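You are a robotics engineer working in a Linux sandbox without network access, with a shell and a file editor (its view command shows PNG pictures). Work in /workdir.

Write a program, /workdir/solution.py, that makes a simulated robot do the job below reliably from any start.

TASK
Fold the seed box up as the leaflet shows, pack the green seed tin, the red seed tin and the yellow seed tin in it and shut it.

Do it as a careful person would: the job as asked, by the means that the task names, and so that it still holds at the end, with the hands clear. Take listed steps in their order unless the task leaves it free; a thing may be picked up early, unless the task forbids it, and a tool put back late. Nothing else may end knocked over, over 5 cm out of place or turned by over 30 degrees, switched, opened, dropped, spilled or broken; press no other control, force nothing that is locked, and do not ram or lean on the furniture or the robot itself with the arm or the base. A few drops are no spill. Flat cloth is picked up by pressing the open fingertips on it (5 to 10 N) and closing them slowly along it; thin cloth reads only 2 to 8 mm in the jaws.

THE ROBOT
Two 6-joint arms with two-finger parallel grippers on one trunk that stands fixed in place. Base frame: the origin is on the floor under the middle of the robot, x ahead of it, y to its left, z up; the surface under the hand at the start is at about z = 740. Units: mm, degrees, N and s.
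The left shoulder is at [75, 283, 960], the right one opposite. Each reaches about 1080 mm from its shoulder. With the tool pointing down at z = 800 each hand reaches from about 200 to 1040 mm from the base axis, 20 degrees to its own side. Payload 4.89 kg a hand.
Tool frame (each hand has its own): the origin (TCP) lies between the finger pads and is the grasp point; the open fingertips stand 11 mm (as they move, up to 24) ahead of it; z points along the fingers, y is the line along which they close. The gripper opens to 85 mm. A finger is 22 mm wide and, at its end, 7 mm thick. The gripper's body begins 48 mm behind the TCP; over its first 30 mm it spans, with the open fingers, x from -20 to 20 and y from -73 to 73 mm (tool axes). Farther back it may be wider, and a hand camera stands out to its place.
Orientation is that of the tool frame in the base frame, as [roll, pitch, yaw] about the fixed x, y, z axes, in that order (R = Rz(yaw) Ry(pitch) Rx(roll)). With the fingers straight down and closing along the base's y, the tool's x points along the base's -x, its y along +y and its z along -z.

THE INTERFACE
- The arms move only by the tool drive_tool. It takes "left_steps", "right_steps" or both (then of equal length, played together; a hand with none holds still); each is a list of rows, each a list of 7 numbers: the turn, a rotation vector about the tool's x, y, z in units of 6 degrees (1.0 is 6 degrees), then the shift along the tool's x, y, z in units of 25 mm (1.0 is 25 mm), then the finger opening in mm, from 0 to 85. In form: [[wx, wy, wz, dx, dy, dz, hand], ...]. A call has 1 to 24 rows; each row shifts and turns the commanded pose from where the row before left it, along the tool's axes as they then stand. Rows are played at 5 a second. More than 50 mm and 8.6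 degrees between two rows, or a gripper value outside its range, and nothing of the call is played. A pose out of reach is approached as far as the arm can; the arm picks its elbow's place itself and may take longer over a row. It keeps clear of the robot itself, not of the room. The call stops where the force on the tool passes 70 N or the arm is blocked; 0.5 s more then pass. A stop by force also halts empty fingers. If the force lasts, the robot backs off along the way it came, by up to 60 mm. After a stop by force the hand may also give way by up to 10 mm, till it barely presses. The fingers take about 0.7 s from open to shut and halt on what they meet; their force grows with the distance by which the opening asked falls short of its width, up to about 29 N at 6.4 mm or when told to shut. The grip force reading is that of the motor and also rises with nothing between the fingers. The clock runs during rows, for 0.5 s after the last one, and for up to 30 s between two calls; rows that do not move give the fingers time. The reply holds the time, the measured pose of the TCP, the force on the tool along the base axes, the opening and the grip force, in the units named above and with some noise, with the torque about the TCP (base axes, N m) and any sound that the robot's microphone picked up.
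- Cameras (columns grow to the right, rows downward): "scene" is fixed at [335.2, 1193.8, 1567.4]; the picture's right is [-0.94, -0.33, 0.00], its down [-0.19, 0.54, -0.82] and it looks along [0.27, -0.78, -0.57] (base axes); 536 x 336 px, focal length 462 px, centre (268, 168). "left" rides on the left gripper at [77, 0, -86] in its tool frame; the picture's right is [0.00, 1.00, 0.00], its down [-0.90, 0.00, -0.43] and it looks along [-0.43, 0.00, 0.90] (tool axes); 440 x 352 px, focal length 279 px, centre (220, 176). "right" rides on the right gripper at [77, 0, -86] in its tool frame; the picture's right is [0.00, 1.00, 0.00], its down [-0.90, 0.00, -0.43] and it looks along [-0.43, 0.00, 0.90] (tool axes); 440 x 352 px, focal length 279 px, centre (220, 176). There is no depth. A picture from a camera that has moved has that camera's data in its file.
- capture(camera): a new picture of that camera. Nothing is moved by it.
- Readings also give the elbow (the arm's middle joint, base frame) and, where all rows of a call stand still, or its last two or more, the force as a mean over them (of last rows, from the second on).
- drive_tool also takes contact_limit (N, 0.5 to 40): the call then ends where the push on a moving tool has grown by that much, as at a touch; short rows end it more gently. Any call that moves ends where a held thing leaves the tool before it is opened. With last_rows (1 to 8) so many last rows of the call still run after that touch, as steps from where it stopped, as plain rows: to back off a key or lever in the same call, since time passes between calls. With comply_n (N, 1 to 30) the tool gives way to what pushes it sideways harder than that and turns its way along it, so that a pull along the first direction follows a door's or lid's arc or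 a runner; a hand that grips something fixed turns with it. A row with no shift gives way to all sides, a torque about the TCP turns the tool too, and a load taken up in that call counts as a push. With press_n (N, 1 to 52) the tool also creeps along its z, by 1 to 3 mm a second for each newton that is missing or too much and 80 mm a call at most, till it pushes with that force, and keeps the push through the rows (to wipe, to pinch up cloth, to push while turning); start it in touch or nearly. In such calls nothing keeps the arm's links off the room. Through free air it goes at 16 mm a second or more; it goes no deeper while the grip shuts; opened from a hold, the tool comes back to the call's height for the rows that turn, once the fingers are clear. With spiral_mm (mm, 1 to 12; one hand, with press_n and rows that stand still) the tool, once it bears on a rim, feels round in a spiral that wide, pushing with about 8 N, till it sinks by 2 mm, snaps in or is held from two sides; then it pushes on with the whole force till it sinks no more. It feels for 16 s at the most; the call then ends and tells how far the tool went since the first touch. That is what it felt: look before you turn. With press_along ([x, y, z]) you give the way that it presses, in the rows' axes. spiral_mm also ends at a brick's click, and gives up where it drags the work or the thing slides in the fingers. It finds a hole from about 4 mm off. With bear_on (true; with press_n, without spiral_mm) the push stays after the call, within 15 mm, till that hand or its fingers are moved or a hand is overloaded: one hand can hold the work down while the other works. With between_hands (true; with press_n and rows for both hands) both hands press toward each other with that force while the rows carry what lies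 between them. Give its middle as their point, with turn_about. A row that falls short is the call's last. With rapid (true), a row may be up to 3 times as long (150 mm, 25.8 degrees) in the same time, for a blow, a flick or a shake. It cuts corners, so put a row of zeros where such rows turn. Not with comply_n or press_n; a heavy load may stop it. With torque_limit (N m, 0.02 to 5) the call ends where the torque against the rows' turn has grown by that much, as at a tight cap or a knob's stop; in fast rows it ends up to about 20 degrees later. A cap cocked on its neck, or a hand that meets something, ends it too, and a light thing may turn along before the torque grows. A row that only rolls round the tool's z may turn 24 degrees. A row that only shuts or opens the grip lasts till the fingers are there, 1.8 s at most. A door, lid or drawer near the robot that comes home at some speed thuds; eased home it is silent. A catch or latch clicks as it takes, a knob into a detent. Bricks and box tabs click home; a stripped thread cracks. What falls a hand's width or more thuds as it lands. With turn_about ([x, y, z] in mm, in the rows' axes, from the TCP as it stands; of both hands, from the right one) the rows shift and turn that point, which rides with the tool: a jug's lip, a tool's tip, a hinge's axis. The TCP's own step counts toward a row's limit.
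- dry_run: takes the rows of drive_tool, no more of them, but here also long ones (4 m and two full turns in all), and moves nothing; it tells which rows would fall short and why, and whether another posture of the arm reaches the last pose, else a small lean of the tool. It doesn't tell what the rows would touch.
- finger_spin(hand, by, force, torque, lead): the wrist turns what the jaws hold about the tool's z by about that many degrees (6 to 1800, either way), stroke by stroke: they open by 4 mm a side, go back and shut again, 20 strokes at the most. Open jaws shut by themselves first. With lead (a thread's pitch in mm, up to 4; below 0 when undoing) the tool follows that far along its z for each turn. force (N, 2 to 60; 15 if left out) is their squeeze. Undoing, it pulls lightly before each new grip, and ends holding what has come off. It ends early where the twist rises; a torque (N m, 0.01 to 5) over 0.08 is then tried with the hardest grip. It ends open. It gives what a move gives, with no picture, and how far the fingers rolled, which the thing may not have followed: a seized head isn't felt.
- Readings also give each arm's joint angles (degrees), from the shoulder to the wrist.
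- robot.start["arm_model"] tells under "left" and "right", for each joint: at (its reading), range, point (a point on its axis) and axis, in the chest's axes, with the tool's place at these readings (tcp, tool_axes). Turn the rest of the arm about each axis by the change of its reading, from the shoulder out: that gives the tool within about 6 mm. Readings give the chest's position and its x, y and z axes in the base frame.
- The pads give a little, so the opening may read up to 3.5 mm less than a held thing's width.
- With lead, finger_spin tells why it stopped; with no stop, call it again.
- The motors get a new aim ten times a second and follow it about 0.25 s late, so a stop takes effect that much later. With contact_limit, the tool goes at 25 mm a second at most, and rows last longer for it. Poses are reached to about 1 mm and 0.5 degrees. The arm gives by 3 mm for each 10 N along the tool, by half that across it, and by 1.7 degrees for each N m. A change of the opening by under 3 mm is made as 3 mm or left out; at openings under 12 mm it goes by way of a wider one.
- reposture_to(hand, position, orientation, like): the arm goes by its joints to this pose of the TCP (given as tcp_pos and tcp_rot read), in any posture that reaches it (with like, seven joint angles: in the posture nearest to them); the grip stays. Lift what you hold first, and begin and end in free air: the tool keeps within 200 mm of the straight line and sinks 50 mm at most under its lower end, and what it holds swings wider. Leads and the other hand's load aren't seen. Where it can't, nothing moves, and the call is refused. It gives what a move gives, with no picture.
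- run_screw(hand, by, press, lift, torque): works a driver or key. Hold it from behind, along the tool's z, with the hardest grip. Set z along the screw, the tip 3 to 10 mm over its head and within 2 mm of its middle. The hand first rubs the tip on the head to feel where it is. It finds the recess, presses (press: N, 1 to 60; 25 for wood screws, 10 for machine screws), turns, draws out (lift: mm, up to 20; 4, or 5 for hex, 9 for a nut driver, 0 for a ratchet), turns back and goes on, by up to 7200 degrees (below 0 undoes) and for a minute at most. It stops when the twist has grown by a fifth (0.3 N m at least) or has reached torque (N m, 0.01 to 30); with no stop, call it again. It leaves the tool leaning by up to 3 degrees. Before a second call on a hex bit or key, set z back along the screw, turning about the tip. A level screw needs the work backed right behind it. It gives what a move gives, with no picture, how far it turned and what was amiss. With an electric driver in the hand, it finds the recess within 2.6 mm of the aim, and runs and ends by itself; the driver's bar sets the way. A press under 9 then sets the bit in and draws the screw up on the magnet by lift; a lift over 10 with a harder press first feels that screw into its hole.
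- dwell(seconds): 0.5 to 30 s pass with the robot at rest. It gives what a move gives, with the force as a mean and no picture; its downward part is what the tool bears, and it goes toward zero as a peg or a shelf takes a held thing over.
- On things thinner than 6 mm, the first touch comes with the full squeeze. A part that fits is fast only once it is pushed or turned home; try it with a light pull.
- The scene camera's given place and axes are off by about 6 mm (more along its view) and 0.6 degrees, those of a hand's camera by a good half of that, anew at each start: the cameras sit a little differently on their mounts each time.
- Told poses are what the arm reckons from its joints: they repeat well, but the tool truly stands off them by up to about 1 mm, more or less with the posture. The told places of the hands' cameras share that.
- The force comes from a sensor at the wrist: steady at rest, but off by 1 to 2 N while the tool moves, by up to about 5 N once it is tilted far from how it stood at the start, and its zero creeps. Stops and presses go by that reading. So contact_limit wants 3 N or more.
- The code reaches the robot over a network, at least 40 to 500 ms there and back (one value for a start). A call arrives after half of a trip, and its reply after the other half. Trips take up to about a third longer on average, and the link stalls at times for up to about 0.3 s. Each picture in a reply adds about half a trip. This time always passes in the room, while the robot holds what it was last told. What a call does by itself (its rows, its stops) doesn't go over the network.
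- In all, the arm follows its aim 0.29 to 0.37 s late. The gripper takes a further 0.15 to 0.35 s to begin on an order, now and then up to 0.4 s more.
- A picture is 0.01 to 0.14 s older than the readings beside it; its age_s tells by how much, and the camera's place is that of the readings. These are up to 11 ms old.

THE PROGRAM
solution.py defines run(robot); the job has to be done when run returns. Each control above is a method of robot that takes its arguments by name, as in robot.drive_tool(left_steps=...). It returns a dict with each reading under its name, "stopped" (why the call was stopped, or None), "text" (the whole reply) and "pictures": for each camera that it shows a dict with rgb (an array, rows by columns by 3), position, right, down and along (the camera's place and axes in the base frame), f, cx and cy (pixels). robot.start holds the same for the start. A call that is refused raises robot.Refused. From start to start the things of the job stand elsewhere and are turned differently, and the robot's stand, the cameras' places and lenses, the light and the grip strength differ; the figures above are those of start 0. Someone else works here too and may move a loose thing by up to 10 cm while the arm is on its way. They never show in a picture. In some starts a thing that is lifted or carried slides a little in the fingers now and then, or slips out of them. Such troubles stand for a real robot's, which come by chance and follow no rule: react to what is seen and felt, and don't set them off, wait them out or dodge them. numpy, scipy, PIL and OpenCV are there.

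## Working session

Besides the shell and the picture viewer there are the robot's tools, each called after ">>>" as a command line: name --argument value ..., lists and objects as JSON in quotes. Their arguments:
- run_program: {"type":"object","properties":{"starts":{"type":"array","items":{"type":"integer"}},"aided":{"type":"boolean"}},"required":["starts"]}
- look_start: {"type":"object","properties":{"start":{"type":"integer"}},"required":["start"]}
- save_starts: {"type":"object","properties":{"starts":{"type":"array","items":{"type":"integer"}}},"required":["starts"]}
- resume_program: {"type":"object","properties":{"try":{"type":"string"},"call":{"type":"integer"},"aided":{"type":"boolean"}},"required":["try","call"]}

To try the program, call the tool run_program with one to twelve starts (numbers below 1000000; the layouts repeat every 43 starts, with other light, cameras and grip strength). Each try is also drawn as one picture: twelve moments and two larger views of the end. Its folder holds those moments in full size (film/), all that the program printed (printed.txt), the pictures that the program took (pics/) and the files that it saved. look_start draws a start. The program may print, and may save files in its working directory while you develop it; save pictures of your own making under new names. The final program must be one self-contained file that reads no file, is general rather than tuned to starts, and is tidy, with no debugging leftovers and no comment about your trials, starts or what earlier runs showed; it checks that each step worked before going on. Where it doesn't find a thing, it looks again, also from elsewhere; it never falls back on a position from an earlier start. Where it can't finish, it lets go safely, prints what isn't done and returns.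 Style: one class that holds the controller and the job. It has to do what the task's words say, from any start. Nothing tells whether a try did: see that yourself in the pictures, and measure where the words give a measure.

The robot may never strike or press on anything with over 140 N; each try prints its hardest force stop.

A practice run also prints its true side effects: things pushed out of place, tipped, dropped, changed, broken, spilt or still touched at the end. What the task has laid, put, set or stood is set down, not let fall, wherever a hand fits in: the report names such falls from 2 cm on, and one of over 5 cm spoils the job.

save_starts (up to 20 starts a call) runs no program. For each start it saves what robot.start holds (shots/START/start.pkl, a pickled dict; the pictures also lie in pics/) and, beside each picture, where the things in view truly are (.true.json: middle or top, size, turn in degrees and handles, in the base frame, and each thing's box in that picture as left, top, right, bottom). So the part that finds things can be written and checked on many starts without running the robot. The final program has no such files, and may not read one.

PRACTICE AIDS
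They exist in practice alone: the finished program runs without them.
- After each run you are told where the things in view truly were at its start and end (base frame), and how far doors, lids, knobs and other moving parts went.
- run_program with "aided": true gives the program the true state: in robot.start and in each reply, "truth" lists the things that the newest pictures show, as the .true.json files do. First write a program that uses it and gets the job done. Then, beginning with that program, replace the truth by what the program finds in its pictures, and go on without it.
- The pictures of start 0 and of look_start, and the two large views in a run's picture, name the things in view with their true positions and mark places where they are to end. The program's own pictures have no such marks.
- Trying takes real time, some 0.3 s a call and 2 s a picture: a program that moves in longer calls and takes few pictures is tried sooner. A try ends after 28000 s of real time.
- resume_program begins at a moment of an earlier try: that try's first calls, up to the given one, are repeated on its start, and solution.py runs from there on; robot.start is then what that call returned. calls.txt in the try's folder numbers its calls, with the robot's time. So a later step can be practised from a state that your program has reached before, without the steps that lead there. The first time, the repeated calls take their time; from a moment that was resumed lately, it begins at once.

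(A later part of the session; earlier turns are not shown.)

```bash
cd /workdir; cat > tools/lgp.sh <<'E'
#!/bin/bash
sed '/^## .* shut_lid/,$d' /workdir/runs/$1/log.txt | sed 's/|[lr] F([^)]*) //; s/>> .stopped in row \([0-9]*\)[^:]*: \(.\{14\}\).*\]/STOP\1 \2/; s/<pack_next//' | grep -v "CAP\|travel<\|fit (\|== pack\|release\|go<\|<module" | cut -c1-190 | uniq
E
chmod +x tools/lgp.sh; tools/lgp.sh 046_start62
```

```text
      tin green (683,-117) -73 (83.3,57.4) whole err(-0.5,2.5) -1
## 235 pack_next real 7s
      tin green (685,-120) -72 (85.9,55.8) whole err(0.6,-0.5) 0
238 504 take_tin |r2 (37.1,-310,36.3) w78.0 
239 506 take_tin conta=6 |r4 (36.9,-310,11.0) w78.0 
240 508 take_tin |r3 (37.0,-310,4.6) w54.1 
241 512 carry_tin |r17 (14.0,-77.2,68.9) w54.1 
242 514 carry_tin |r4 (14.0,-77.1,76.3) w80.8 
243 516 carry_tin |r3 (13.7,-76.7,64.9) w0.0 BW=33 BOX(653.5,176.2,-1.5)
#### DROPPED green (13.8,-76.7,89.5) [('(-6.5,-55.4,36.0)', 32, 55.0), ('(188,-296,9.0)', 0, -120.0), ('(144,-410,9.0)', 0, 34.0)]
245 518 carry_tin |r3 (13.7,-76.7,70.7) w62.7 
246 519 carry_tin |r1 (14.0,-76.9,85.4) w62.7 
## 248 pack_next real 37s
      tin green (654,146) 66 (71.3,70.2) part err(5.7,9.5) 11
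## 250 pack_next real 40s
      tin green (659,140) 67 (73.9,73.2) part err(11.1,4.0) 12
254 529 land<slide_tin conta=6 |r7 (5.4,-35.0,49.4) w0.0 e(-2.2,-0.2,25.4) STOP6 the forc ['sto 
255 531 press<bear_down press=8 |r6 (5.4,-35.0,49.3) w0.0 e(0.3,0.2,1.9) F(-0.4,2.8,7.2) 
256 532 press<slide_tin press=8 |r5 (5.1,-5.2,35.4) w0.0 e(-0.1,-0.4,-10.1) 
      tin green (664,136) 66 (77.1,77.1) part err(16.1,0.8) 11
## 259 pack_next real 56s
      tin green (656,142) 69 (72.7,72.3) part err(8.0,6.6) 14
263 540 land<slide_tin conta=6 |r7 (3.1,-33.9,48.6) w0.0 e(-1.1,-0.7,24.6) STOP5 the forc ['sto 
264 542 press<bear_down press=8 |r6 (2.5,-34.0,48.4) w0.0 e(-0.4,0.3,1.8) F(-0.1,0.6,8.0) 
265 544 press<slide_tin press=8 |r5 (2.3,-5.8,35.0) w0.0 e(0.3,-0.3,-9.2) 
      tin green (665,135) -25 (77.6,77.3) part err(17.0,0.4) -80
## 268 pack_next real 71s
      tin green (656,142) 69 (72.5,72.4) part err(7.6,6.8) 14
272 552 land<slide_tin conta=6 |r7 (2.5,-32.7,47.8) w0.0 e(-1.6,0.3,23.8) STOP6 the forc ['sto 
273 554 press<bear_down press=8 |r6 (1.3,-33.3,47.7) w0.0 e(-0.7,-0.4,1.9) F(-0.8,1.3,7.8) 
274 555 press<slide_tin press=8 |r5 (1.5,-4.9,33.6) w0.0 e(0.0,-0.6,-9.9) 
      tin green (665,135) 66 (77.6,77.4) part err(15.6,-0.3) 11
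## 277 pack_next real 87s
      tin green (656,141) 68 (73.6,72.0) part err(6.9,6.1) 13
281 563 land<slide_tin conta=6 |r7 (3.2,-33.6,48.3) w0.0 e(-1.1,0.2,24.3) STOP6 the forc ['sto 
282 565 press<bear_down press=8 |r6 (3.2,-34.3,48.3) w0.0 e(0.2,-0.5,2.0) F(0.1,1.7,8.0)  BOX(653.5,175.2,-1.5)
283 567 press<slide_tin press=8 |r5 (1.7,-5.6,34.8) w0.0 e(-0.4,-1.0,-9.2) 
      tin green (664,135) -24 (77.5,77.1) part err(16.5,-0.2) -79
## 286 pack_next real 103s
      tin green (656,141) 69 (72.9,72.0) part err(7.6,5.7) 14
290 574 land<slide_tin conta=6 |r7 (2.4,-34.6,48.6) w0.0 e(-1.6,-0.6,24.6) STOP6 the forc ['sto 
291 576 press<bear_down press=8 |r6 (2.1,-34.4,48.3) w0.0 e(-0.0,0.5,1.7) F(-0.2,2.6,7.1) 
292 578 press<slide_tin press=8 |r5 (1.0,-5.3,34.4) w0.0 e(-0.7,-0.0,-10.1) 
      tin green (666,134) -26 (77.8,77.7) part err(16.9,-0.5) -81
## 295 pack_next real 121s
      tin green (655,141) 68 (73.0,71.9) part err(6.4,6.2) 13
## 297 pack_next real 124s
      tin green (658,139) 69 (74.1,72.9) part err(8.6,4.0) 14
301 588 land<slide_tin conta=6 |r7 (4.2,-36.3,49.3) w0.0 e(-1.7,-0.5,25.3) STOP5 the forc ['sto 
302 589 press<bear_down press=8 |r6 (3.6,-36.6,49.4) w0.0 e(-0.4,-0.0,2.1) F(0.2,1.0,7.7) 
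303 591 press<slide_tin press=8 |r5 (1.4,-5.8,35.1) w0.0 e(-0.0,-0.5,-10.2) 
      tin green (665,134) -24 (77.6,77.5) part err(16.0,-0.0) -79
## 306 pack_next real 142s
      tin green (656,141) 69 (72.7,72.1) part err(6.6,7.1) 14
310 599 land<slide_tin conta=6 |r7 (2.4,-33.2,47.3) w0.0 e(-1.5,0.5,23.3) STOP6 the forc ['sto 
311 601 press<bear_down press=8 |r6 (1.7,-34.1,47.7) w0.0 e(-0.5,-0.7,2.4) F(-0.7,0.7,7.8) 
312 603 press<slide_tin press=8 |r5 (1.2,-5.1,33.8) w0.0 e(-0.5,-1.0,-9.7) 
      tin green (665,134) 66 (77.8,77.5) part err(16.1,-0.2) 11
## 315 pack_next real 161s
      tin green (656,141) 67 (73.4,71.7) part err(7.1,6.6) 12
319 611 land<slide_tin conta=6 |r7 (2.9,-34.6,48.0) w0.0 e(-1.6,-0.6,24.0) STOP6 the forc ['sto 
320 613 press<bear_down press=8 |r6 (2.3,-34.6,48.0) w0.0 e(-0.4,0.3,2.0) F(-0.9,2.6,7.0) 
321 615 press<slide_tin press=8 |r5 (1.4,-5.3,34.5) w0.0 e(-0.2,-0.2,-9.8)  BOX(653.5,174.1,-1.5)
      tin green (665,134) 66 (78.1,77.3) part err(15.7,-0.1) 11
## 324 pack_next real 177s
      tin green (656,140) 69 (73.1,72.3) part err(6.7,6.3) 14
328 623 land<slide_tin conta=6 |r7 (3.0,-35.1,48.1) w0.0 e(-1.0,-0.5,24.1) STOP6 the forc ['sto 
329 624 press<bear_down press=8 |r6 (3.0,-35.2,48.0) w0.0 e(0.2,0.1,1.9) F(-0.4,1.8,7.7) 
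330 626 press<slide_tin press=8 |r5 (1.8,-6.0,34.1) w0.0 e(-0.4,-0.8,-9.9) 
      tin green (664,133) 68 (79.3,77.6) part err(15.9,-0.5) 13
## 333 pack_next real 189s
      tin green (655,140) 69 (74.0,72.0) part err(7.1,6.5) 14
337 634 land<slide_tin conta=6 |r7 (2.6,-34.3,47.6) w0.0 e(-0.9,0.1,23.6) STOP6 the forc ['sto 
338 636 press<bear_down press=8 |r6 (1.7,-34.6,47.4) w0.0 e(-0.6,-0.0,1.8) F(-0.5,1.7,7.6) 
339 638 press<slide_tin press=8 |r5 (2.1,-5.4,33.3) w0.0 e(-0.2,-0.8,-10.0) 
      tin green (665,134) 65 (79.3,77.6) part err(16.3,-0.1) 10
## 342 pack_next real 202s
      tin green (655,141) 68 (74.1,72.0) part err(6.4,6.5) 13
346 646 land<slide_tin conta=6 |r7 (2.6,-34.0,47.2) w0.0 e(-1.1,0.2,23.2) STOP6 the forc ['sto 
347 648 press<bear_down press=8 |r6 (1.5,-34.4,47.1) w0.0 e(-0.9,-0.1,1.9) F(-0.5,1.1,7.5) 
348 650 press<slide_tin press=8 |r5 (1.1,-4.9,32.7) w0.0 e(-1.0,-0.5,-10.4) 
      tin green (664,134) 66 (79.8,77.1) part err(16.1,0.1) 11
## 351 pack_next real 215s
      tin green (655,140) 68 (75.7,71.9) part err(7.3,6.5) 13
355 658 land<slide_tin conta=6 |r7 (2.4,-34.3,47.5) w0.0 e(-1.4,0.0,23.5) STOP6 the forc ['sto 
356 660 press<bear_down press=8 |r6 (1.8,-34.6,47.4) w0.0 e(-0.3,-0.1,1.9) F(-0.5,2.8,7.1) 
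357 662 press<slide_tin press=8 |r5 (1.7,-5.5,33.0) w0.0 e(-0.2,-0.9,-10.5) 
      tin green (664,134) 66 (79.5,77.2) part err(16.3,0.8) 11
## 360 pack_next real 229s
      tin green (655,140) 68 (75.2,71.7) part err(7.4,7.4) 13
364 670 land<slide_tin conta=6 |r7 (2.3,-34.9,47.5) w0.0 e(-1.4,-0.5,23.5) STOP6 the forc ['sto 
365 672 press<bear_down press=8 |r6 (1.3,-35.0,47.4) w0.0 e(-0.7,0.1,1.9) F(-0.9,1.4,7.5) 
366 673 press<slide_tin press=8 |r5 (1.2,-5.3,33.4) w0.0 e(-0.6,-0.1,-10.0) 
      tin green (664,134) 66 (80.3,77.6) part err(15.8,1.1) 10
## 369 pack_next real 245s
      tin green (655,140) 69 (75.8,71.9) part err(7.5,7.4) 13
373 681 land<slide_tin conta=6 |r7 (2.5,-34.5,47.3) w0.0 e(-1.4,-0.0,23.3) STOP5 the forc ['sto 
374 683 press<bear_down press=8 |r6 (-0.7,-37.9,24.8) w0.0 e(-3.0,-3.0,-20.5) 
      tin green (652,140) 61 (86.8,56.8) whole err(1.7,0.6) 0
## 377 pack_next real 258s
      tin green (652,140) 61 (87.1,56.7) whole err(1.7,0.5) -0
381 692 land<slide_tin conta=6 |r7 (-0.4,-35.6,23.0) w0.0 
382 694 press<bear_down press=8 |r6 (-0.3,-35.8,21.0) w0.0 F(0.2,1.8,8.6) 
383 696 press<slide_tin press=8 |r5 (3.4,-6.4,21.1) w0.0 e(0.6,-1.2,4.6) F(0.7,-4.0,9.3) 
      tin green (656,169) 61 (87.4,56.8) whole err(2.4,0.6) -0
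## 386 pack_next real 278s
      tin green (655,170) 60 (87.0,57.0) whole err(1.5,1.5) -1
389 702 take_tin |r1 (3.5,-5.5,64.5) w66.0 
390 705 take_tin conta=6 |r7 (3.4,-5.7,10.8) w66.0 
391 708 take_tin |r3 (3.4,-5.7,8.2) w54.1 
392 710 carry_tin |r11 (-0.3,48.1,69.9) w54.1 
393 714 set_down<carry_tin conta=6 |r13 (-0.2,48.0,8.3) w54.1 e(-0.3,0.0,2.2) F(-0.2,-0.8,4.1) 
394 716 carry_tin |r3 (-0.2,48.0,10.4) w62.7 e(-0.3,0.0,2.3) 
395 717 carry_tin |r2 (0.1,48.3,82.2) w62.7 
      tin green (654,224) -1 (88.4,57.9) whole err(2.5,0.8) -0
## 397 pack_next real 308s
      tin red (836,-110) 60 (85.6,56.0) whole err(-0.0,-0.3) 0
400 723 take_tin |r2 (192,-276,37.4) w78.4 
401 725 take_tin conta=6 |r4 (192,-276,11.9) w78.4 
402 727 take_tin |r3 (192,-276,5.4) w54.1 
403 730 carry_tin |r13 (84.1,-101,70.4) w54.1 
404 732 carry_tin |r4 (84.3,-101,78.4) w80.8 
405 734 carry_tin |r3 (84.3,-101,67.1) w0.0 
#### DROPPED red (84.2,-101,91.7) [('(-1.4,51.4,12.0)', 0, -1.0), ('(85.0,-138,9.0)', 0, -92.0), ('(148,-390,9.0)', 0, 34.0)]
407 736 carry_tin |r3 (84.2,-101,72.9) w62.7 
408 737 carry_tin |r1 (84.2,-101,84.3) w62.7 
      tin green (653,224) -1 (87.7,57.9) whole err(1.4,1.1) -0
      tin red (733,29.6) 88 (84.7,56.1) whole err(-0.1,-1.4) 0
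      tin green (653,224) -1 (87.7,57.9) whole err(1.4,1.1) -0
## 410 pack_next real 336s
      tin red (733,30.8) 88 (87.1,56.1) whole err(0.2,-0.2) 0
414 747 land<slide_tin conta=6 |r7 (84.9,-139,24.3) w0.0 
415 749 press<bear_down press=8 |r6 (83.8,-139,18.0) w0.0 e(-0.7,-0.1,-4.0) F(0.7,0.5,6.7) 
416 750 press<slide_tin press=8 |r5 (86.0,-170,17.9) w0.0 e(0.1,0.9,3.3) F(1.7,2.7,6.6) 
      tin red (735,0.0) 88 (86.4,55.6) whole err(0.7,0.0) 0
## 419 pack_next real 353s
      tin red (735,0.3) 88 (86.3,55.8) whole err(0.8,0.3) 0
422 758 take_tin |r2 (88.1,-169,36.6) w78.4 
423 759 take_tin conta=6 |r4 (87.6,-170,11.0) w78.4 
424 761 take_tin |r3 (87.3,-169,4.5) w54.1 
425 763 carry_tin |r7 (38.3,-26.7,70.0) w54.1 
426 767 set_down<carry_tin conta=6 |r13 (38.2,-26.5,7.5) w54.1 e(0.2,0.5,1.5) STOP13 the for ['stop 
427 768 carry_tin |r3 (38.2,-26.5,9.5) w62.7 
428 769 carry_tin |r2 (38.0,-26.8,84.9) w62.7 
      tin green (654,224) -1 (87.9,57.9) whole err(1.6,1.3) -0
      tin red (692,144) 89 (89.9,57.3) whole err(2.9,0.0) 1
      tin green (654,224) -1 (87.9,57.9) whole err(1.6,1.3) -0
## 430 pack_next real 377s
      tin yellow (789,-223) 33 (85.1,54.9) whole err(-0.0,-0.3) -1
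433 777 take_tin |r2 (146,-391,36.8) w78.4 
434 779 take_tin conta=6 |r4 (146,-392,12.0) w78.4 
435 781 take_tin |r3 (146,-392,5.4) w54.1 
436 786 carry_tin |r19 (-17.2,-70.2,69.4) w54.1 
437 787 carry_tin |r4 (-17.3,-70.2,77.1) w80.8 
438 789 carry_tin |r3 (-17.3,-70.1,65.7) w0.0 
#### DROPPED yellow (-17.3,-70.1,90.3) [('(-1.5,50.8,12.0)', 0, -1.0), ('(38.3,-27.3,12.0)', 0, -92.0), ('(-32.4,-38.9,12.0)', 0, 89.0)]
440 792 carry_tin |r3 (-17.3,-70.2,71.6) w63.2 
441 792 carry_tin |r1 (-17.3,-70.0,85.0) w63.2 
      tin green (654,225) -1 (87.8,58.0) whole err(1.6,1.5) 0
      tin red (693,145) 89 (89.2,57.4) whole err(2.7,0.7) 1
      tin yellow (621,135) 89 (85.4,55.7) whole err(1.6,1.2) -0
      tin red (693,145) 89 (89.2,57.4) whole err(2.7,0.7) 1
      tin green (654,225) -1 (87.8,58.0) whole err(1.6,1.5) 0
## 443 pack_next real 404s
      tin yellow (621,135) 89 (86.3,56.6) whole err(2.1,1.1) -0
447 802 land<slide_tin conta=6 |r7 (-29.8,-38.2,24.1) w0.0 
448 804 press<bear_down press=8 |r6 (-30.5,-38.5,20.6) w0.0 F(1.8,0.7,7.7) 
449 805 press<slide_tin press=8 |r4 (-42.3,-37.6,20.8) w0.0 e(1.8,0.4,4.3) F(2.5,-0.1,8.9) 
      tin yellow (609,136) 89 (86.8,56.6) whole err(2.0,0.9) -0
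## 452 pack_next real 421s
      tin yellow (608,140) 89 (82.3,56.5) whole err(0.5,4.6) -0
455 813 take_tin |r1 (-43.9,-33.6,64.6) w66.0 
456 816 take_tin conta=6 |r7 (-43.7,-33.1,12.0) w66.0 
457 817 take_tin |r3 (-42.9,-34.1,9.3) w54.1 F(0.7,0.5,3.3) 
458 819 carry_tin |r4 (-38.0,-26.8,69.8) w54.1 
459 822 set_down<carry_tin conta=6 |r13 (-37.6,-26.3,9.1) w54.1 e(0.3,0.7,2.9) STOP13 the for ['stop 
460 824 carry_tin |r3 (-37.6,-26.3,11.1) w62.7 
461 825 carry_tin |r2 (-37.5,-27.6,85.1) w62.7 
      tin green (653,224) -1 (87.9,57.8) whole err(1.3,1.4) -0
      tin red (693,144) 89 (89.4,57.4) whole err(3.0,0.4) 1
      tin yellow (615,143) 89 (86.0,55.9) whole err(0.8,0.2) -0
      tin red (693,144) 89 (89.4,57.4) whole err(3.0,0.4) 1
      tin green (653,224) -1 (87.9,57.8) whole err(1.3,1.4) -0
#### END [('(-1.3,50.8,12.0)', 0, -1.0), ('(38.5,-27.3,12.0)', 0, -92.0), ('(-37.4,-30.0,12.0)', 0, 89.0)]
```

```bash
cd /workdir && ls && wc -l src/*.py && cat tools/build.sh
```

```text
bak
exp
pics
runs
shots
solution.py
src
start0
tmp
tools
  101 src/a_head.py
  224 src/b_ctrl.py
  277 src/c_vision.py
  751 src/d_job.py
 1353 total
#!/bin/bash
# build.sh [dev]  -> solution.py
cd /workdir
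{ cat src/a_head.py; echo; cat src/b_ctrl.py | sed '1{/^$/d}'; } > /dev/null
cat src/a_head.py src/b_ctrl.py <(echo) src/c_vision.py src/d_job.py > tmp/final.py
cp tmp/final.py solution.py
if [ "$1" = dev ]; then
cat >> solution.py <<EOT


def run(robot):
    import sys
    sys.path.insert(0, "/workdir/tools")
    import hook
    hook.run(SeedBoxJob, robot, globals(), ${2:-})
EOT
fi
python3 -c "import ast;ast.parse(open('/workdir/solution.py').read())"
```

```bash
cd /workdir && cat src/a_head.py src/b_ctrl.py
```

```text
"""Folds the seed box, packs the three seed tins into it and shuts it.

Box frame: origin under the middle of the box's floor, u away from the robot, v toward the lid,
z up from the bench. Units are mm, degrees, N and s.
"""
import re
from contextlib import suppress
from types import SimpleNamespace

import cv2
import numpy as np
from scipy.optimize import least_squares
from scipy.spatial.transform import Rotation


def vec(*values):
    return np.array(values, float)


def unit(v):
    return np.asarray(v, float) / np.linalg.norm(v)


def sin(angle):
    return np.sin(np.radians(angle))


def cos(angle):
    return np.cos(np.radians(angle))


def wrap(angle, period=360):
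    return (angle + period / 2) % period - period / 2


def about(axis, angle):
    return Rotation.from_rotvec(np.radians(angle) * np.asarray(axis, float)).as_matrix()


def heading(angle):
    """Direction in the box's v-z plane, counted from v toward z."""
    return vec(0, cos(angle), sin(angle))


U, V, Z = np.eye(3)


def down(lean=0, yaw=0, tilt=0):
    """Tool pointing down, turned by yaw, its wrist leant toward -v by lean and toward -u by tilt."""
    return about(U, lean) @ about(V, -tilt) @ about(Z, yaw) @ np.diag([-1.0, 1.0, -1.0])


def other(hand):
    return "left" if hand == "right" else "right"


def mirrored(half):
    return half + [(-u, v) for u, v in reversed(half)]


def blank_panels():
    """Name: (parent, a point of its crease, direction away from the crease, outline when flat)."""
    panels = {
        "floor": (None, (0, 0), (0, 0), mirrored([(96.5, -91.6), (96.5, 91.4)])),
        "front wall": ("floor", (0, -91.6), (0, -1), mirrored([(97, -91.6), (97, -142.5)])),
        "wall top": ("front wall", (0, -142.5), (0, -1), mirrored([(95, -142.5), (95, -149.5)])),
        "inner wall": ("wall top", (0, -149.5), (0, -1), mirrored(
            [(95, -149.5), (92.3, -200.2), (72, -200.2), (70, -203.2), (37, -203.2), (35, -200.2)])),
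        "back wall": ("floor", (0, 91.4), (0, 1), mirrored([(97, 91.4), (97, 142.4)])),
        "lid": ("back wall", (0, 142.4), (0, 1), mirrored([(93.5, 142.4), (93.5, 315.6)])),
        "flap": ("lid", (0, 315.6), (0, 1), mirrored([(88.5, 315.6), (76.3, 359.6)])),
    }
    side = [(96.5, -88.3), (149, -88.3), (149, 88.3), (96.5, 88.3)]
    ear = [(99.5, 88.3), (147.2, 88.3), (147.2, 127.6), (136.5, 149.3), (99.5, 149.5)]
    wing = [(92, 146), (108.9, 154.8), (122.1, 170.5), (136, 195.2), (136, 293.6), (92, 311)]
    for flank, su in FLANKS.items():
        panels[f"{flank} side"] = ("floor", (su * 96.5, 0), (su, 0), [(su * u, v) for u, v in side])
        panels[f"{flank} wing"] = ("lid", (su * 92, 230), (su, 0), [(su * u, v) for u, v in wing])
        for end, sv in (("front", -1), ("back", 1)):
            panels[f"{flank} {end} ear"] = (
                f"{flank} side", (su * 122, sv * 88.3), (0, sv), [(su * u, sv * v) for u, v in ear])
    return panels


HANDS = ("left", "right")
FLANKS = {"near": -1, "far": 1}
PANELS = blank_panels()
CARD = 3.0
CARD_WARMTH = 0.26
EDGE_BLEED = 0.5
TIN = vec(84, 54, 19)
COLOURS = ("green", "red", "yellow")
SLOTS = {"green": (0, 48, 0), "red": (38, -27, 90), "yellow": (-38, -27, 90)}
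LOCKED = {"front wall": 90, "wall top": 82, "inner wall": 98, "near side": 89.5, "far side": 89.5,
          "near front ear": 90, "far front ear": 90}
FRONT_CREASE = vec(0, -91.6, CARD / 2)
BACK_CREASE = vec(0, 91.4, CARD / 2)
SETBACK = 110
# Ways to hold the box down: the hand, its spot (u, v), lean and force, and the v that the other hand looks from.
HOLDS = {"sides": ("right", (0, -25), 30, 42, 110), "front": ("left", (0, 40), -25, 35, -130),
         "lid": ("right", (0, 185), 30, 42, 320), "back": ("right", (30, 30), 33, 30, 260)}


class SeedBoxJob:
    """Controller for both arms, the vision that finds box and tins, and the job's steps."""

    class Failed(Exception):
        """A step could not be completed."""

    class Blocked(Failed):
        """A move was stopped by force or fell short."""

    def __init__(self, robot):
        self.robot = robot
        self.now = robot.start
        chest = np.array(robot.start["chest position"], float)
        self.shoulders = {h: chest + robot.start["arm_model"][h]["point"][0] for h in HANDS}
        self.height_errors = dict.fromkeys(HANDS, 0.0)
        self.aims = {h: (*self.measured(h), 85.0) for h in HANDS}
        self.pressing = {}
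        self.hold = None
        self.mounts = {h: np.zeros(6) for h in HANDS}
        self.bench_colour = {}
        self.bench = 740.0
        self.bench_front = self.bench_end = None
        self.box = self.station = None
        self.folds = dict.fromkeys(PANELS, 0.0)
        self.tins = {}
        self.unsettled = set()
        self.packed = set()

    # ---------------------------------------------------------------- readings and arm geometry

    def call(self, control, **arguments):
        reply = getattr(self.robot, control)(**arguments)
        self.now = {**self.now, **reply}
        return reply

    def measured(self, hand):
        turn = Rotation.from_euler("xyz", self.now[f"{hand}_tcp_rot"], degrees=True).as_matrix()
        return self.now[f"{hand}_tcp_pos"] - self.height_errors[hand] * Z, turn

    def opening(self, hand):
        return self.now[f"{hand}_grip_width"]

    @staticmethod
    def finger_spread(opening):
        return 37 - (85.4 - opening) / 2

    def tip_length(self, opening):
        """How far the fingertips stand ahead of the TCP; their links swing them forward as they shut."""
        return np.sqrt(57.5 ** 2 - self.finger_spread(opening) ** 2) - 32.6

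    def arm_joints(self, hand, tcp, turn):
        """The arm's joints from the wrist inward, and how much further it could stretch."""
        side = 1 if hand == "left" else -1
        shoulder = self.shoulders[hand]
        wrist = tcp - 242 * turn[:, 2]
        dx, dy = (wrist - shoulder)[:2]
        azimuth = np.arctan2(dy, dx) + side * np.arcsin(min(1, 134 / np.hypot(dx, dy)))
        ahead, across = vec(np.cos(azimuth), np.sin(azimuth), 0), vec(-np.sin(azimuth), np.cos(azimuth), 0)
        knuckle = wrist - 100 * unit(np.cross(turn[:, 2], across))
        out, up = (knuckle - shoulder) @ ahead, knuckle[2] - shoulder[2]
        stretch = np.hypot(out, up)
        pitch = np.arctan2(up, out) + np.arccos(min(1, (425 ** 2 + stretch ** 2 - 392 ** 2) / (850 * stretch)))
        elbow = shoulder + 425 * (np.cos(pitch) * ahead + np.sin(pitch) * Z)
        return [wrist, knuckle, knuckle + side * 127 * across, elbow], 817 - stretch

    def spare_reach(self, hand, pose):
        return self.arm_joints(hand, *pose[:2])[1]

    def robot_balls(self, hand, with_arm):
        """Balls (x, y, z, radius) that cover a gripper and, if asked, its arm."""
        def rod(start, end, radius):
            count = int(np.linalg.norm(end - start) / (0.7 * radius)) + 2
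            return [np.append(point, radius) for point in np.linspace(start, end, count)]

        opening = self.opening(hand)
        tip, spread, swing = self.tip_length(opening), self.finger_spread(opening), 46 * (85 - opening) / 85
        balls = []
        for s in (1, -1):
            inner, outer = vec(0, s * (13.2 + spread), tip - 44.5), vec(0, s * (31.2 + spread), tip - 51)
            crank = vec(0, s * (30.6 + 31.7 * cos(swing - 7)), -83 + 31.7 * sin(swing - 7))
            for x in (-7 * U, 7 * U):
                pad = x + vec(0, s * (opening / 2 + 4), tip)
                balls += rod(pad - 4 * Z, pad - 37 * Z, 5) + rod(inner + x, outer + x, 8)
                balls += rod(outer + x, crank + x, 8) + rod(inner + 2 * x, vec(0, s * 13.2, -77) + 2 * x, 7)
            balls += rod(vec(0, s * (opening / 2 + 7), tip - 11), inner, 7)
        if with_arm:
            balls += rod(-95 * Z, -200 * Z, 42) + [vec(-38, 0, -96, 26), vec(83, 0, -98, 25), vec(55, 0, -115, 15)]
        tcp, turn = self.measured(hand)
        balls = [np.append(turn @ ball[:3] + tcp, ball[3]) for ball in balls]
        if with_arm:
            joints = [tcp - 200 * turn[:, 2]] + self.arm_joints(hand, tcp, turn)[0]
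            for start, end in zip(joints, joints[1:]):
                balls += rod(start, end, 52)
        return np.array(balls)

    # ---------------------------------------------------------------- moving

    def world(self, point):
        return vec(*self.box[:2], self.bench) + about(Z, self.box[2]) @ np.asarray(point, float)

    def local(self, point):
        return about(Z, -self.box[2]) @ (point - self.world((0, 0, 0)))

    def base_pose(self, point, turn, opening=0, touch=(0, 0), span=None):
        """Tool pose that puts the spot touch (tool x, y) of the fingertips, opened to span, on a point."""
        tip = vec(*touch, self.tip_length(opening if span is None else span))
        return point - turn @ tip, turn, opening

    def pose(self, point, turn, opening=0, touch=(0, 0), span=None):
        """Like base_pose, with point and turn given in the box frame."""
        return self.base_pose(self.world(point), about(Z, self.box[2]) @ turn, opening, touch, span)

    def fingertip(self, hand, touch=(0, 0)):
        tcp, turn = self.measured(hand)
        return self.local(tcp + turn @ vec(*touch, self.tip_length(self.opening(hand))))

    def shifted(self, hand, shift, opening=None):
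        tcp, turn, aimed = self.aims[hand]
        return tcp + shift, turn, aimed if opening is None else opening

    def anchor(self, hand):
        """Takes the measured pose for the commanded one, as holds in free air and after a stop."""
        self.aims[hand] = (*self.measured(hand), self.aims[hand][2])

    def interpolate(self, paths, step):
        """Splits the hands' paths into equally many poses, each within one row of the one before."""
        previous, poses = dict(self.aims), {hand: [] for hand in paths}
        for goals in zip(*paths.values()):
            turns = [Rotation.from_matrix(previous[h][1].T @ g[1]).as_rotvec(True) for h, g in zip(paths, goals)]
            count = int(np.ceil(max(1, *(np.linalg.norm(t) / 8 for t in turns), *(
                np.linalg.norm(g[0] - previous[h][0]) / step for h, g in zip(paths, goals))) - 1e-6))
            for hand, goal, turn in zip(paths, goals, turns):
                tcp, start, _ = previous[hand]
                poses[hand] += [(tcp + (goal[0] - tcp) * k / count, start @ about(turn, k / count), goal[2])
                                for k in range(1, count + 1)]
                previous[hand] = goal
        return poses

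    def rows(self, hand, poses):
        rows = []
        for tcp, turn, opening in poses:
            from_tcp, from_turn, _ = self.aims[hand]
            rows.append([*(Rotation.from_matrix(from_turn.T @ turn).as_rotvec(True) / 6).tolist(),
                         *(from_turn.T @ (tcp - from_tcp) / 25).tolist(), float(opening)])
            self.aims[hand] = (tcp, turn, opening)
        return rows

    def drive(self, paths, step=40, carrying=False, **options):
        """Plays the hands' paths together. Tells whether they ran out, not ended by a touch or a slip."""
        poses = self.interpolate(paths, step)
        while any(poses.values()):
            steps = {f"{hand}_steps": self.rows(hand, path[:24]) for hand, path in poses.items()}
            reply = self.call("drive_tool", **steps, **options)
            stop = reply["stopped"] or ""
            if not stop and "as far as the arm can" not in reply["text"]:
                poses = {hand: path[24:] for hand, path in poses.items()}
                continue
            row = re.search(r"stopped in row (\d+)", reply["text"])
            done = int(row.group(1)) if row else 1
            for hand, path in poses.items():
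                self.aims[hand] = (*self.measured(hand), path[min(done, len(path)) - 1][2])
            if "left the tool" in stop and not carrying:
                poses = self.interpolate({hand: path[done - 1:] for hand, path in poses.items()}, step)
            elif "left the tool" in stop or (stop and "contact_limit" in options):
                return False
            else:
                if stop:
                    self.pressing.clear()
                    for hand in HANDS:
                        self.anchor(hand)
                raise self.Blocked(stop or "a pose was out of reach")
        return True

    def go(self, hand, *path, **options):
        return self.drive({hand: path}, **options)

    def travel(self, hand, goal, height=85):
        """Up to a safe height, across and down to a pose in free air."""
        def raised(pose):
            tip = pose[0] + pose[1][:, 2] * self.tip_length(pose[2])
            return pose[0] + Z * max(0, self.bench + height - tip[2]), *pose[1:]

        if hand == "left" and self.folds["back wall"] > 15:
            height = 270
        self.release(hand)
        path = []
        for pose in (raised(self.aims[hand]), raised(goal), goal):
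            last = path[-1] if path else self.aims[hand]
            if np.linalg.norm(pose[0] - last[0]) > 1 or abs(pose[1] - last[1]).max() > 0.01 or pose[2] != last[2]:
                path.append(pose)
        if path:
            self.go(hand, *path, goal)
            self.anchor(hand)

    def press(self, hand, path, force, direction, **options):
        """Follows a path while pushing along a direction of the base frame with that force."""
        along = self.aims[hand][1].T @ direction
        self.go(hand, *path, press_n=force, press_along=along.tolist(), **options)
        load = max(0, -direction @ self.now[f"{hand}_contact_force"])
        give = load * (0.28 + 0.25 * abs(direction[2]))
        creep = (self.measured(hand)[0] - self.aims[hand][0]) @ direction + give
        self.aims[hand] = self.shifted(hand, direction * creep)
        return load

    def downward(self, hand):
        """The way to press so that the arm, which gives outward as it gives upward, pushes straight down."""
        outward = unit((self.aims[hand][0] - self.shoulders[hand]) * (1, 1, 0))
        return -unit(Z + 0.2 * outward)

    def bear_down(self, hand, force, rows=6):
        """Presses down from just above a surface, and keeps pressing until the hand is released."""
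        direction = self.downward(hand)
        load = self.press(hand, [self.shifted(hand, 2 * direction)] * rows, force, direction, bear_on=True)
        self.pressing[hand] = direction * (0.6 * force + 8)
        return load > 0.6 * force

    def release(self, hand):
        if hand in self.pressing:
            back = -self.pressing.pop(hand)
            self.go(hand, self.shifted(hand, back), self.shifted(hand, back + 6 * Z), step=8)
            self.anchor(hand)
```

```bash
cd /workdir && cat src/c_vision.py
```

```text
    # ---------------------------------------------------------------- pictures

    def snap(self, hand):
        """A hand camera's picture as colours relative to the bench, with the robot masked out."""
        picture = self.call("capture", camera=hand)["pictures"][hand]
        logs = np.log(cv2.GaussianBlur(picture["rgb"].astype(np.float32), (0, 0), 0.8) + 4)
        red, green, blue = logs.transpose(2, 0, 1)
        view = SimpleNamespace(
            hand=hand, origin=picture["position"] - self.height_errors[hand] * Z, f=picture["f"],
            axes=np.column_stack([picture[k] for k in ("right", "down", "along")]),
            centre=vec(picture["cx"], picture["cy"]) - 0.5,
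            warm=red - blue, tint=green - (red + blue) / 2, light=logs.mean(axis=2))
        view.rough = np.sqrt((cv2.blur(view.light ** 2, (5, 5)) - cv2.blur(view.light, (5, 5)) ** 2).clip(0))
        covered = np.zeros(red.shape, np.uint8)
        for name in HANDS:
            balls = self.robot_balls(name, with_arm=name != hand)
            pixels, depths = self.project(view, balls[:, :3])
            for pixel, depth, radius in zip(pixels, depths, balls[:, 3]):
                if depth > radius + 10:
                    size = view.f * (radius + (2 if name == hand else 6)) / np.sqrt(depth ** 2 - radius ** 2)
                    cv2.circle(covered, tuple(int(c) for c in pixel), int(size) + 1, 1, -1)
        dark = view.light < np.percentile(view.light, 80) - 1.1
        view.clear = (covered == 0) & (cv2.dilate(dark.astype(np.uint8), np.ones((3, 3))) == 0)
        if hand not in self.bench_colour:
            self.bench_colour[hand] = self.palest_colour(view)
        view.warm -= self.bench_colour[hand][0]
        view.tint -= self.bench_colour[hand][1]
        view.clear_card = view.clear & (abs(view.tint - 0.15 * np.maximum(view.warm, 0)) < 0.12)
        return view

    @staticmethod
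    def palest_colour(view):
        """The bench's colour: the strongest of the colours that are cooler than card and straw."""
        warm, tint = view.warm[view.clear], view.tint[view.clear]
        levels = np.percentile(warm, 8) + np.arange(-0.02, 0.15, 0.01)
        level = max(levels, key=lambda x: np.count_nonzero(abs(warm - x) < 0.03))
        near = abs(warm - level) < 0.05
        return float(np.median(warm[near])), float(np.median(tint[near]))

    def camera(self, view, mount=None):
        mount = self.mounts[view.hand] if mount is None else mount
        return view.origin + view.axes @ mount[:3], view.axes @ about(mount[3:], 1)

    def project(self, view, points, mount=None):
        origin, axes = self.camera(view, mount)
        local = (points - origin) @ axes
        return view.centre + view.f * local[..., :2] / np.maximum(local[..., 2:], 1), local[..., 2]

    def unproject(self, view, pixels, height):
        origin, axes = self.camera(view)
        rays = np.concatenate([(pixels - view.centre) / view.f, np.ones_like(pixels[..., :1])], -1) @ axes.T
        return origin + rays * (self.bench + height - origin[2]) / np.minimum(rays[..., 2:], -0.05)

    @staticmethod
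    def sample(picture, pixels):
        pixels = pixels.astype(np.float32)
        return cv2.remap(picture.astype(np.float32, copy=False), pixels[..., 0], pixels[..., 1], cv2.INTER_LINEAR)

    @staticmethod
    def cardness(view):
        """1 where the picture shows card, -1 where it shows the bench, 0 where it doesn't tell."""
        return np.clip(3 * (2 * view.warm / CARD_WARMTH - 1), -1, 1) * view.clear_card

    def plan_view(self, view, picture, corner, shape, cell):
        """A picture laid flat on the bench: rows run along the base's x, columns along its y."""
        rows, columns = np.indices(shape)
        points = np.dstack([corner[0] + cell * rows, corner[1] + cell * columns, np.full(shape, self.bench)])
        return self.sample(picture, self.project(view, points)[0])

    def on_bench(self, points, margin):
        return (points[..., 0] > self.bench_front + margin) & (points[..., 1] > self.bench_end + margin)

    def bench_border(self, views, corner, size, axis):
        """Where, along the base's x or y, the ground gives way to the bench's grey in a patch; else None."""
        plans = [self.plan_view(v, -self.cardness(v), corner, np.array(size) // 2, 2) for v in views]
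        grey = cv2.blur(np.moveaxis(np.clip(sum(plans), -1, 1), axis, 0).astype(np.float32), (1, 7))
        rise = np.minimum(grey[8:], -grey[:-8]).clip(0).sum(axis=1)
        return corner[axis] + 2 * int(rise.argmax()) + 7 if rise.max() > (60, 30)[axis] else None

    def find_bench(self, views):
        """Finds the bench's front edge and its right-hand end."""
        self.bench_front = self.bench_border(views, (330, -760), (600, 1360), 0)
        self.bench_end = self.bench_front and self.bench_border(views, (self.bench_front + 10, -760), (250, 600), 1)
        return self.bench_end is not None

    # ---------------------------------------------------------------- finding the box

    def place_panels(self, box, folds):
        """Each panel's turn and shift from its flat outline into the base frame."""
        placed = {"floor": (about(Z, box[2]), vec(box[0], box[1], self.bench))}
        for name, (parent, crease, outward, _) in PANELS.items():
            if parent:
                turn, shift = placed[parent]
                pivot = vec(*crease, CARD / 2)
                fold = about((outward[1], -outward[0], 0), folds[name])
                placed[name] = (turn @ fold, turn @ (pivot - fold @ pivot) + shift)
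        return placed

    def silhouette(self, placed, to_pixels, shape):
        mask = np.zeros(shape, np.uint8)
        for name, (turn, shift) in placed.items():
            corners = np.array([(u, v, z) for u, v in PANELS[name][3] for z in (0, CARD)]) @ turn.T + shift
            hull = cv2.convexHull(np.round(to_pixels(corners).clip(-9000, 9000) * 8).astype(np.int32))
            cv2.fillConvexPoly(mask, hull, 1, shift=3)
        return mask

    def seen_outline(self, view, placed, mount=None, zoom=1):
        shape = zoom * np.array(view.warm.shape)
        return self.silhouette(placed, lambda points: zoom * self.project(view, points, mount)[0], shape)

    def search_box(self, views, turns, reach):
        """Coarse pose of the box: its outline is slid and turned over the pictures laid flat."""
        cell, half = 4, 105
        span = half + int(reach / cell)
        corner = self.box[:2] - cell * span
        rows, columns = np.indices((2 * span + 1,) * 2)
        inside = self.on_bench(np.dstack([corner[0] + cell * rows, corner[1] + cell * columns]), 4)
        plans = [self.plan_view(v, self.cardness(v), corner, inside.shape, cell) * inside for v in views]
        best = (-np.inf, self.box)
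        for turn in turns:
            placed = self.place_panels(self.box + turn * Z, self.folds)
            score = 0
            for view, plan in zip(views, plans):
                def flat(points):
                    cast = self.unproject(view, self.project(view, points)[0], 0)
                    cast = np.where(points[:, 2:] < self.bench + 2 * CARD, points, cast)
                    return ((cast[:, :2] - self.box[:2]) / cell + half)[:, ::-1]
                mask = self.silhouette(placed, flat, (2 * half + 1,) * 2)
                pattern = 2.0 * mask - cv2.dilate(mask, np.ones((13, 13)))
                score = score + cv2.matchTemplate(plan, pattern.astype(np.float32), cv2.TM_CCORR)
            if score.max() > best[0]:
                spot = np.unravel_index(score.argmax(), score.shape)
                best = (score.max(), vec(*(corner + cell * (np.array(spot) + half)), self.box[2] + turn))
        return best[1]

    def trace_edges(self, view, placed, reach, mount=None):
        """Looks across the model's outline, up to reach pixels, for the step from card to bench."""
        mask = self.seen_outline(view, placed, mount, zoom=4)
        names, spots, pixels, normals = [], [], [], []
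        for name, (turn, shift) in placed.items():
            outline = np.array([(u, v, 0) for u, v in PANELS[name][3]], float)
            for start, end in zip(outline, np.roll(outline, -1, axis=0)):
                count = int(np.linalg.norm(end - start) / 5)
                if count < 3:
                    continue
                line = np.linspace(start, end, count + 1)[1:-1]
                faces = np.stack([line, line + CARD * Z])
                seen = self.project(view, faces @ turn.T + shift, mount)[0]
                run = seen[0, -1] - seen[0, 0]
                if np.linalg.norm(run) < count - 2:
                    continue
                for normal in (unit((run[1], -run[0])), unit((-run[1], run[0]))):
                    outer = int((seen[1] - seen[0]).mean(axis=0) @ normal > 0)
                    names += [name] * len(line)
                    spots.append(faces[outer])
                    pixels.append(seen[outer])
                    normals.append(np.tile(normal, (len(line), 1)))
        names, spots, pixels, normals = np.array(names), np.vstack(spots), np.vstack(pixels), np.vstack(normals)
        probes = pixels[:, None] + normals[:, None] * vec(-4, 0, 0.6, 2.5, 4, 7)[:, None]
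        keep = self.sample(mask, 4 * probes[:, 2:]).max(axis=1) < 0.5
        keep &= self.sample(view.clear_card, probes).min(axis=1) > 0.99
        keep &= self.on_bench(self.unproject(view, probes[:, -1], 0), 4)
        if not keep.any():
            return None
        names, spots, pixels, normals = names[keep], spots[keep], pixels[keep], normals[keep]
        offsets = np.arange(-reach - 4, reach + 4.1, 0.5)
        rays = pixels[:, None] + normals[:, None] * offsets[:, None]
        warm = self.sample(view.warm, rays)
        blocked = 1 - self.sample(view.clear_card, rays)
        level = cv2.blur(warm, (5, 1))
        inner, outer = level[:, 2:-14], level[:, 14:-2]
        slope = warm[:, 6:-10] - warm[:, 10:-6]
        valid = (inner - outer > 0.12) & (outer < 0.7 * CARD_WARMTH) & (cv2.blur(blocked, (17, 1))[:, 8:-8] < 0.01)
        score = np.where(valid, slope * (1 - 0.3 * abs(offsets[8:-8]) / reach), 0)
        peak = score.argmax(axis=1)[:, None]
        window = peak + 8 + np.arange(-4, 5)
        weight = np.take_along_axis(-np.gradient(warm, axis=1), window, axis=1).clip(1e-4) ** 2
        offset = (weight * offsets[window]).sum(axis=1) / weight.sum(axis=1) + EDGE_BLEED
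        found = score.max(axis=1) > 0.04
        return SimpleNamespace(view=view, tried=len(found), names=names[found], spots=spots[found],
                               normals=normals[found], pixels=(pixels + normals * offset[:, None])[found])

    def fit_box(self, views, box, hinges=None, mounts=(), reaches=(12, 6, 3), traces=None):
        """Fits the box's pose, hinges (name: how far it may be off) and cameras' mounts to the outline seen.

        The outline is traced anew for each reach; traces that are given serve for the first."""
        hinges = hinges or {}
        first = np.concatenate([box, [self.folds[h] for h in hinges]] + [np.zeros(6)] * len(mounts))
        spread = np.concatenate([[20, 20, 6] if mounts else [1.5, 1.5, 0.6], list(hinges.values())]
                                + [[5] * 3 + [0.5] * 3] * len(mounts))

        def unpack(x):
            folds = {**self.folds, **dict(zip(hinges, x[3:]))}
            return folds, {**self.mounts, **dict(zip(mounts, x[3 + len(hinges):].reshape(-1, 6)))}

        def misses(x, traces):
            folds, cameras = unpack(x)
            placed = self.place_panels(x[:3], folds)
            result = []
            for trace in traces:
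                points = np.empty_like(trace.spots)
                for name, (turn, shift) in placed.items():
                    part = trace.names == name
                    points[part] = trace.spots[part] @ turn.T + shift
                pixels = self.project(trace.view, points, cameras[trace.view.hand])[0]
                result.append(((pixels - trace.pixels) * trace.normals).sum(axis=1))
            return np.concatenate(result + [(x - first) / spread])

        x = first
        for index, reach in enumerate(reaches):
            folds, cameras = unpack(x)
            if index or not traces:
                placed = self.place_panels(x[:3], folds)
                traces = [t for t in (self.trace_edges(v, placed, reach, cameras[v.hand]) for v in views) if t]
            x = least_squares(misses, x, args=(traces,), bounds=(first - 45, first + 45), loss="cauchy",
                              f_scale=reach / 4, x_scale=spread, max_nfev=20).x
        matched = int(np.count_nonzero(abs(misses(x, traces)[:-len(x)]) < 1.5))
        share = matched / max(1, sum(t.tried for t in traces))
        folds, cameras = unpack(x)
        return SimpleNamespace(box=x[:3], folds=folds, mounts=cameras, traces=traces, matched=matched, share=share,
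                               good=matched >= 35 and share > 0.6)

    def agreement(self, view, box, folds):
        """How many more pixels of card than of bench, or of the rough ground beyond it, the box would cover."""
        rows, columns = np.indices(view.warm.shape)
        ground = self.unproject(view, np.dstack([columns, rows]).astype(float), 0)
        smoothness = np.clip(2 - cv2.erode(view.rough, np.ones((5, 5))) / 0.012, -1, 1)
        cardness = self.cardness(view)
        evidence = np.where(self.on_bench(ground, 6), cardness, 0.5 * np.minimum(smoothness, cardness) * view.clear)
        return (evidence * self.seen_outline(view, self.place_panels(box, folds))).sum()

    def likeliest(self, view, options):
        """The folds among options that explain the picture best; on a tie, the earliest."""
        if len(options) == 1:
            return options[0]
        scores = np.array([self.agreement(view, self.box, {**self.folds, **option}) for option in options])
        return options[int(np.argmax(scores > scores.max() - 120))]

    def ear_angle(self, view, name):
        """The angle at which an ear's fluted top edge shows against the box's floor; 0 if it doesn't."""
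        _, root, bend, end, _ = (vec(u, v, CARD / 2) for u, v in PANELS[name][3])
        rim = np.vstack([np.linspace(root, bend, 14)[2:], np.linspace(bend, end, 6)[1:-1]])
        contrasts = {0: 0.04}
        for angle in range(45, 126, 2):
            turn, shift = self.place_panels(self.box, {**self.folds, name: angle})[name]
            pixels = self.project(view, rim @ turn.T + shift)[0]
            contrasts[angle] = np.percentile(self.sample(view.rough, pixels[None]), 10)
        return max(contrasts, key=contrasts.get)

    # ---------------------------------------------------------------- finding the tins

    def find_tin(self, view, colour):
        """Middle and turn of the tin of that colour; whole tells that all of its top was seen."""
        warm, tint = view.warm, view.tint
        paint = {"green": (tint > 0.2) & (warm < 0.15),
                 "red": (tint < -0.15) & (warm > 0.3),
                 "yellow": (tint > 0.19) & (warm > 0.6) & (view.light > np.median(view.light) - 0.45)}[colour]
        paint &= view.light > np.percentile(view.light, 80) - 1.5
        paint = cv2.morphologyEx(paint.astype(np.uint8), cv2.MORPH_OPEN, np.ones((3, 3)))
        count, labels = cv2.connectedComponents(cv2.dilate(paint, np.ones((7, 7))))
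        best = None
        for label in range(1, count):
            pixels = np.argwhere((labels == label) & (paint > 0))[:, ::-1].astype(np.float32)
            if len(pixels) < 40:
                continue
            hull = cv2.convexHull(pixels)[:, 0].astype(float)
            flat = self.unproject(view, hull, TIN[2] - 2)[:, :2].astype(np.float32)
            middle, sides, turn = cv2.minAreaRect(flat)
            length, width = max(sides), min(sides)
            error = abs(length - TIN[0]) + abs(width - TIN[1])
            if not self.on_bench(np.array(middle), 0) or length > 115 or width > 80 or length < 35:
                continue
            if best is None or error < best.error:
                best = SimpleNamespace(colour=colour, at=np.array(middle), error=error, size=(length, width),
                                       turn=wrap(turn + 90 * (sides[1] > sides[0]), 180),
                                       whole=abs(length - TIN[0]) < 7 and abs(width - TIN[1]) < 8)
        return best
```

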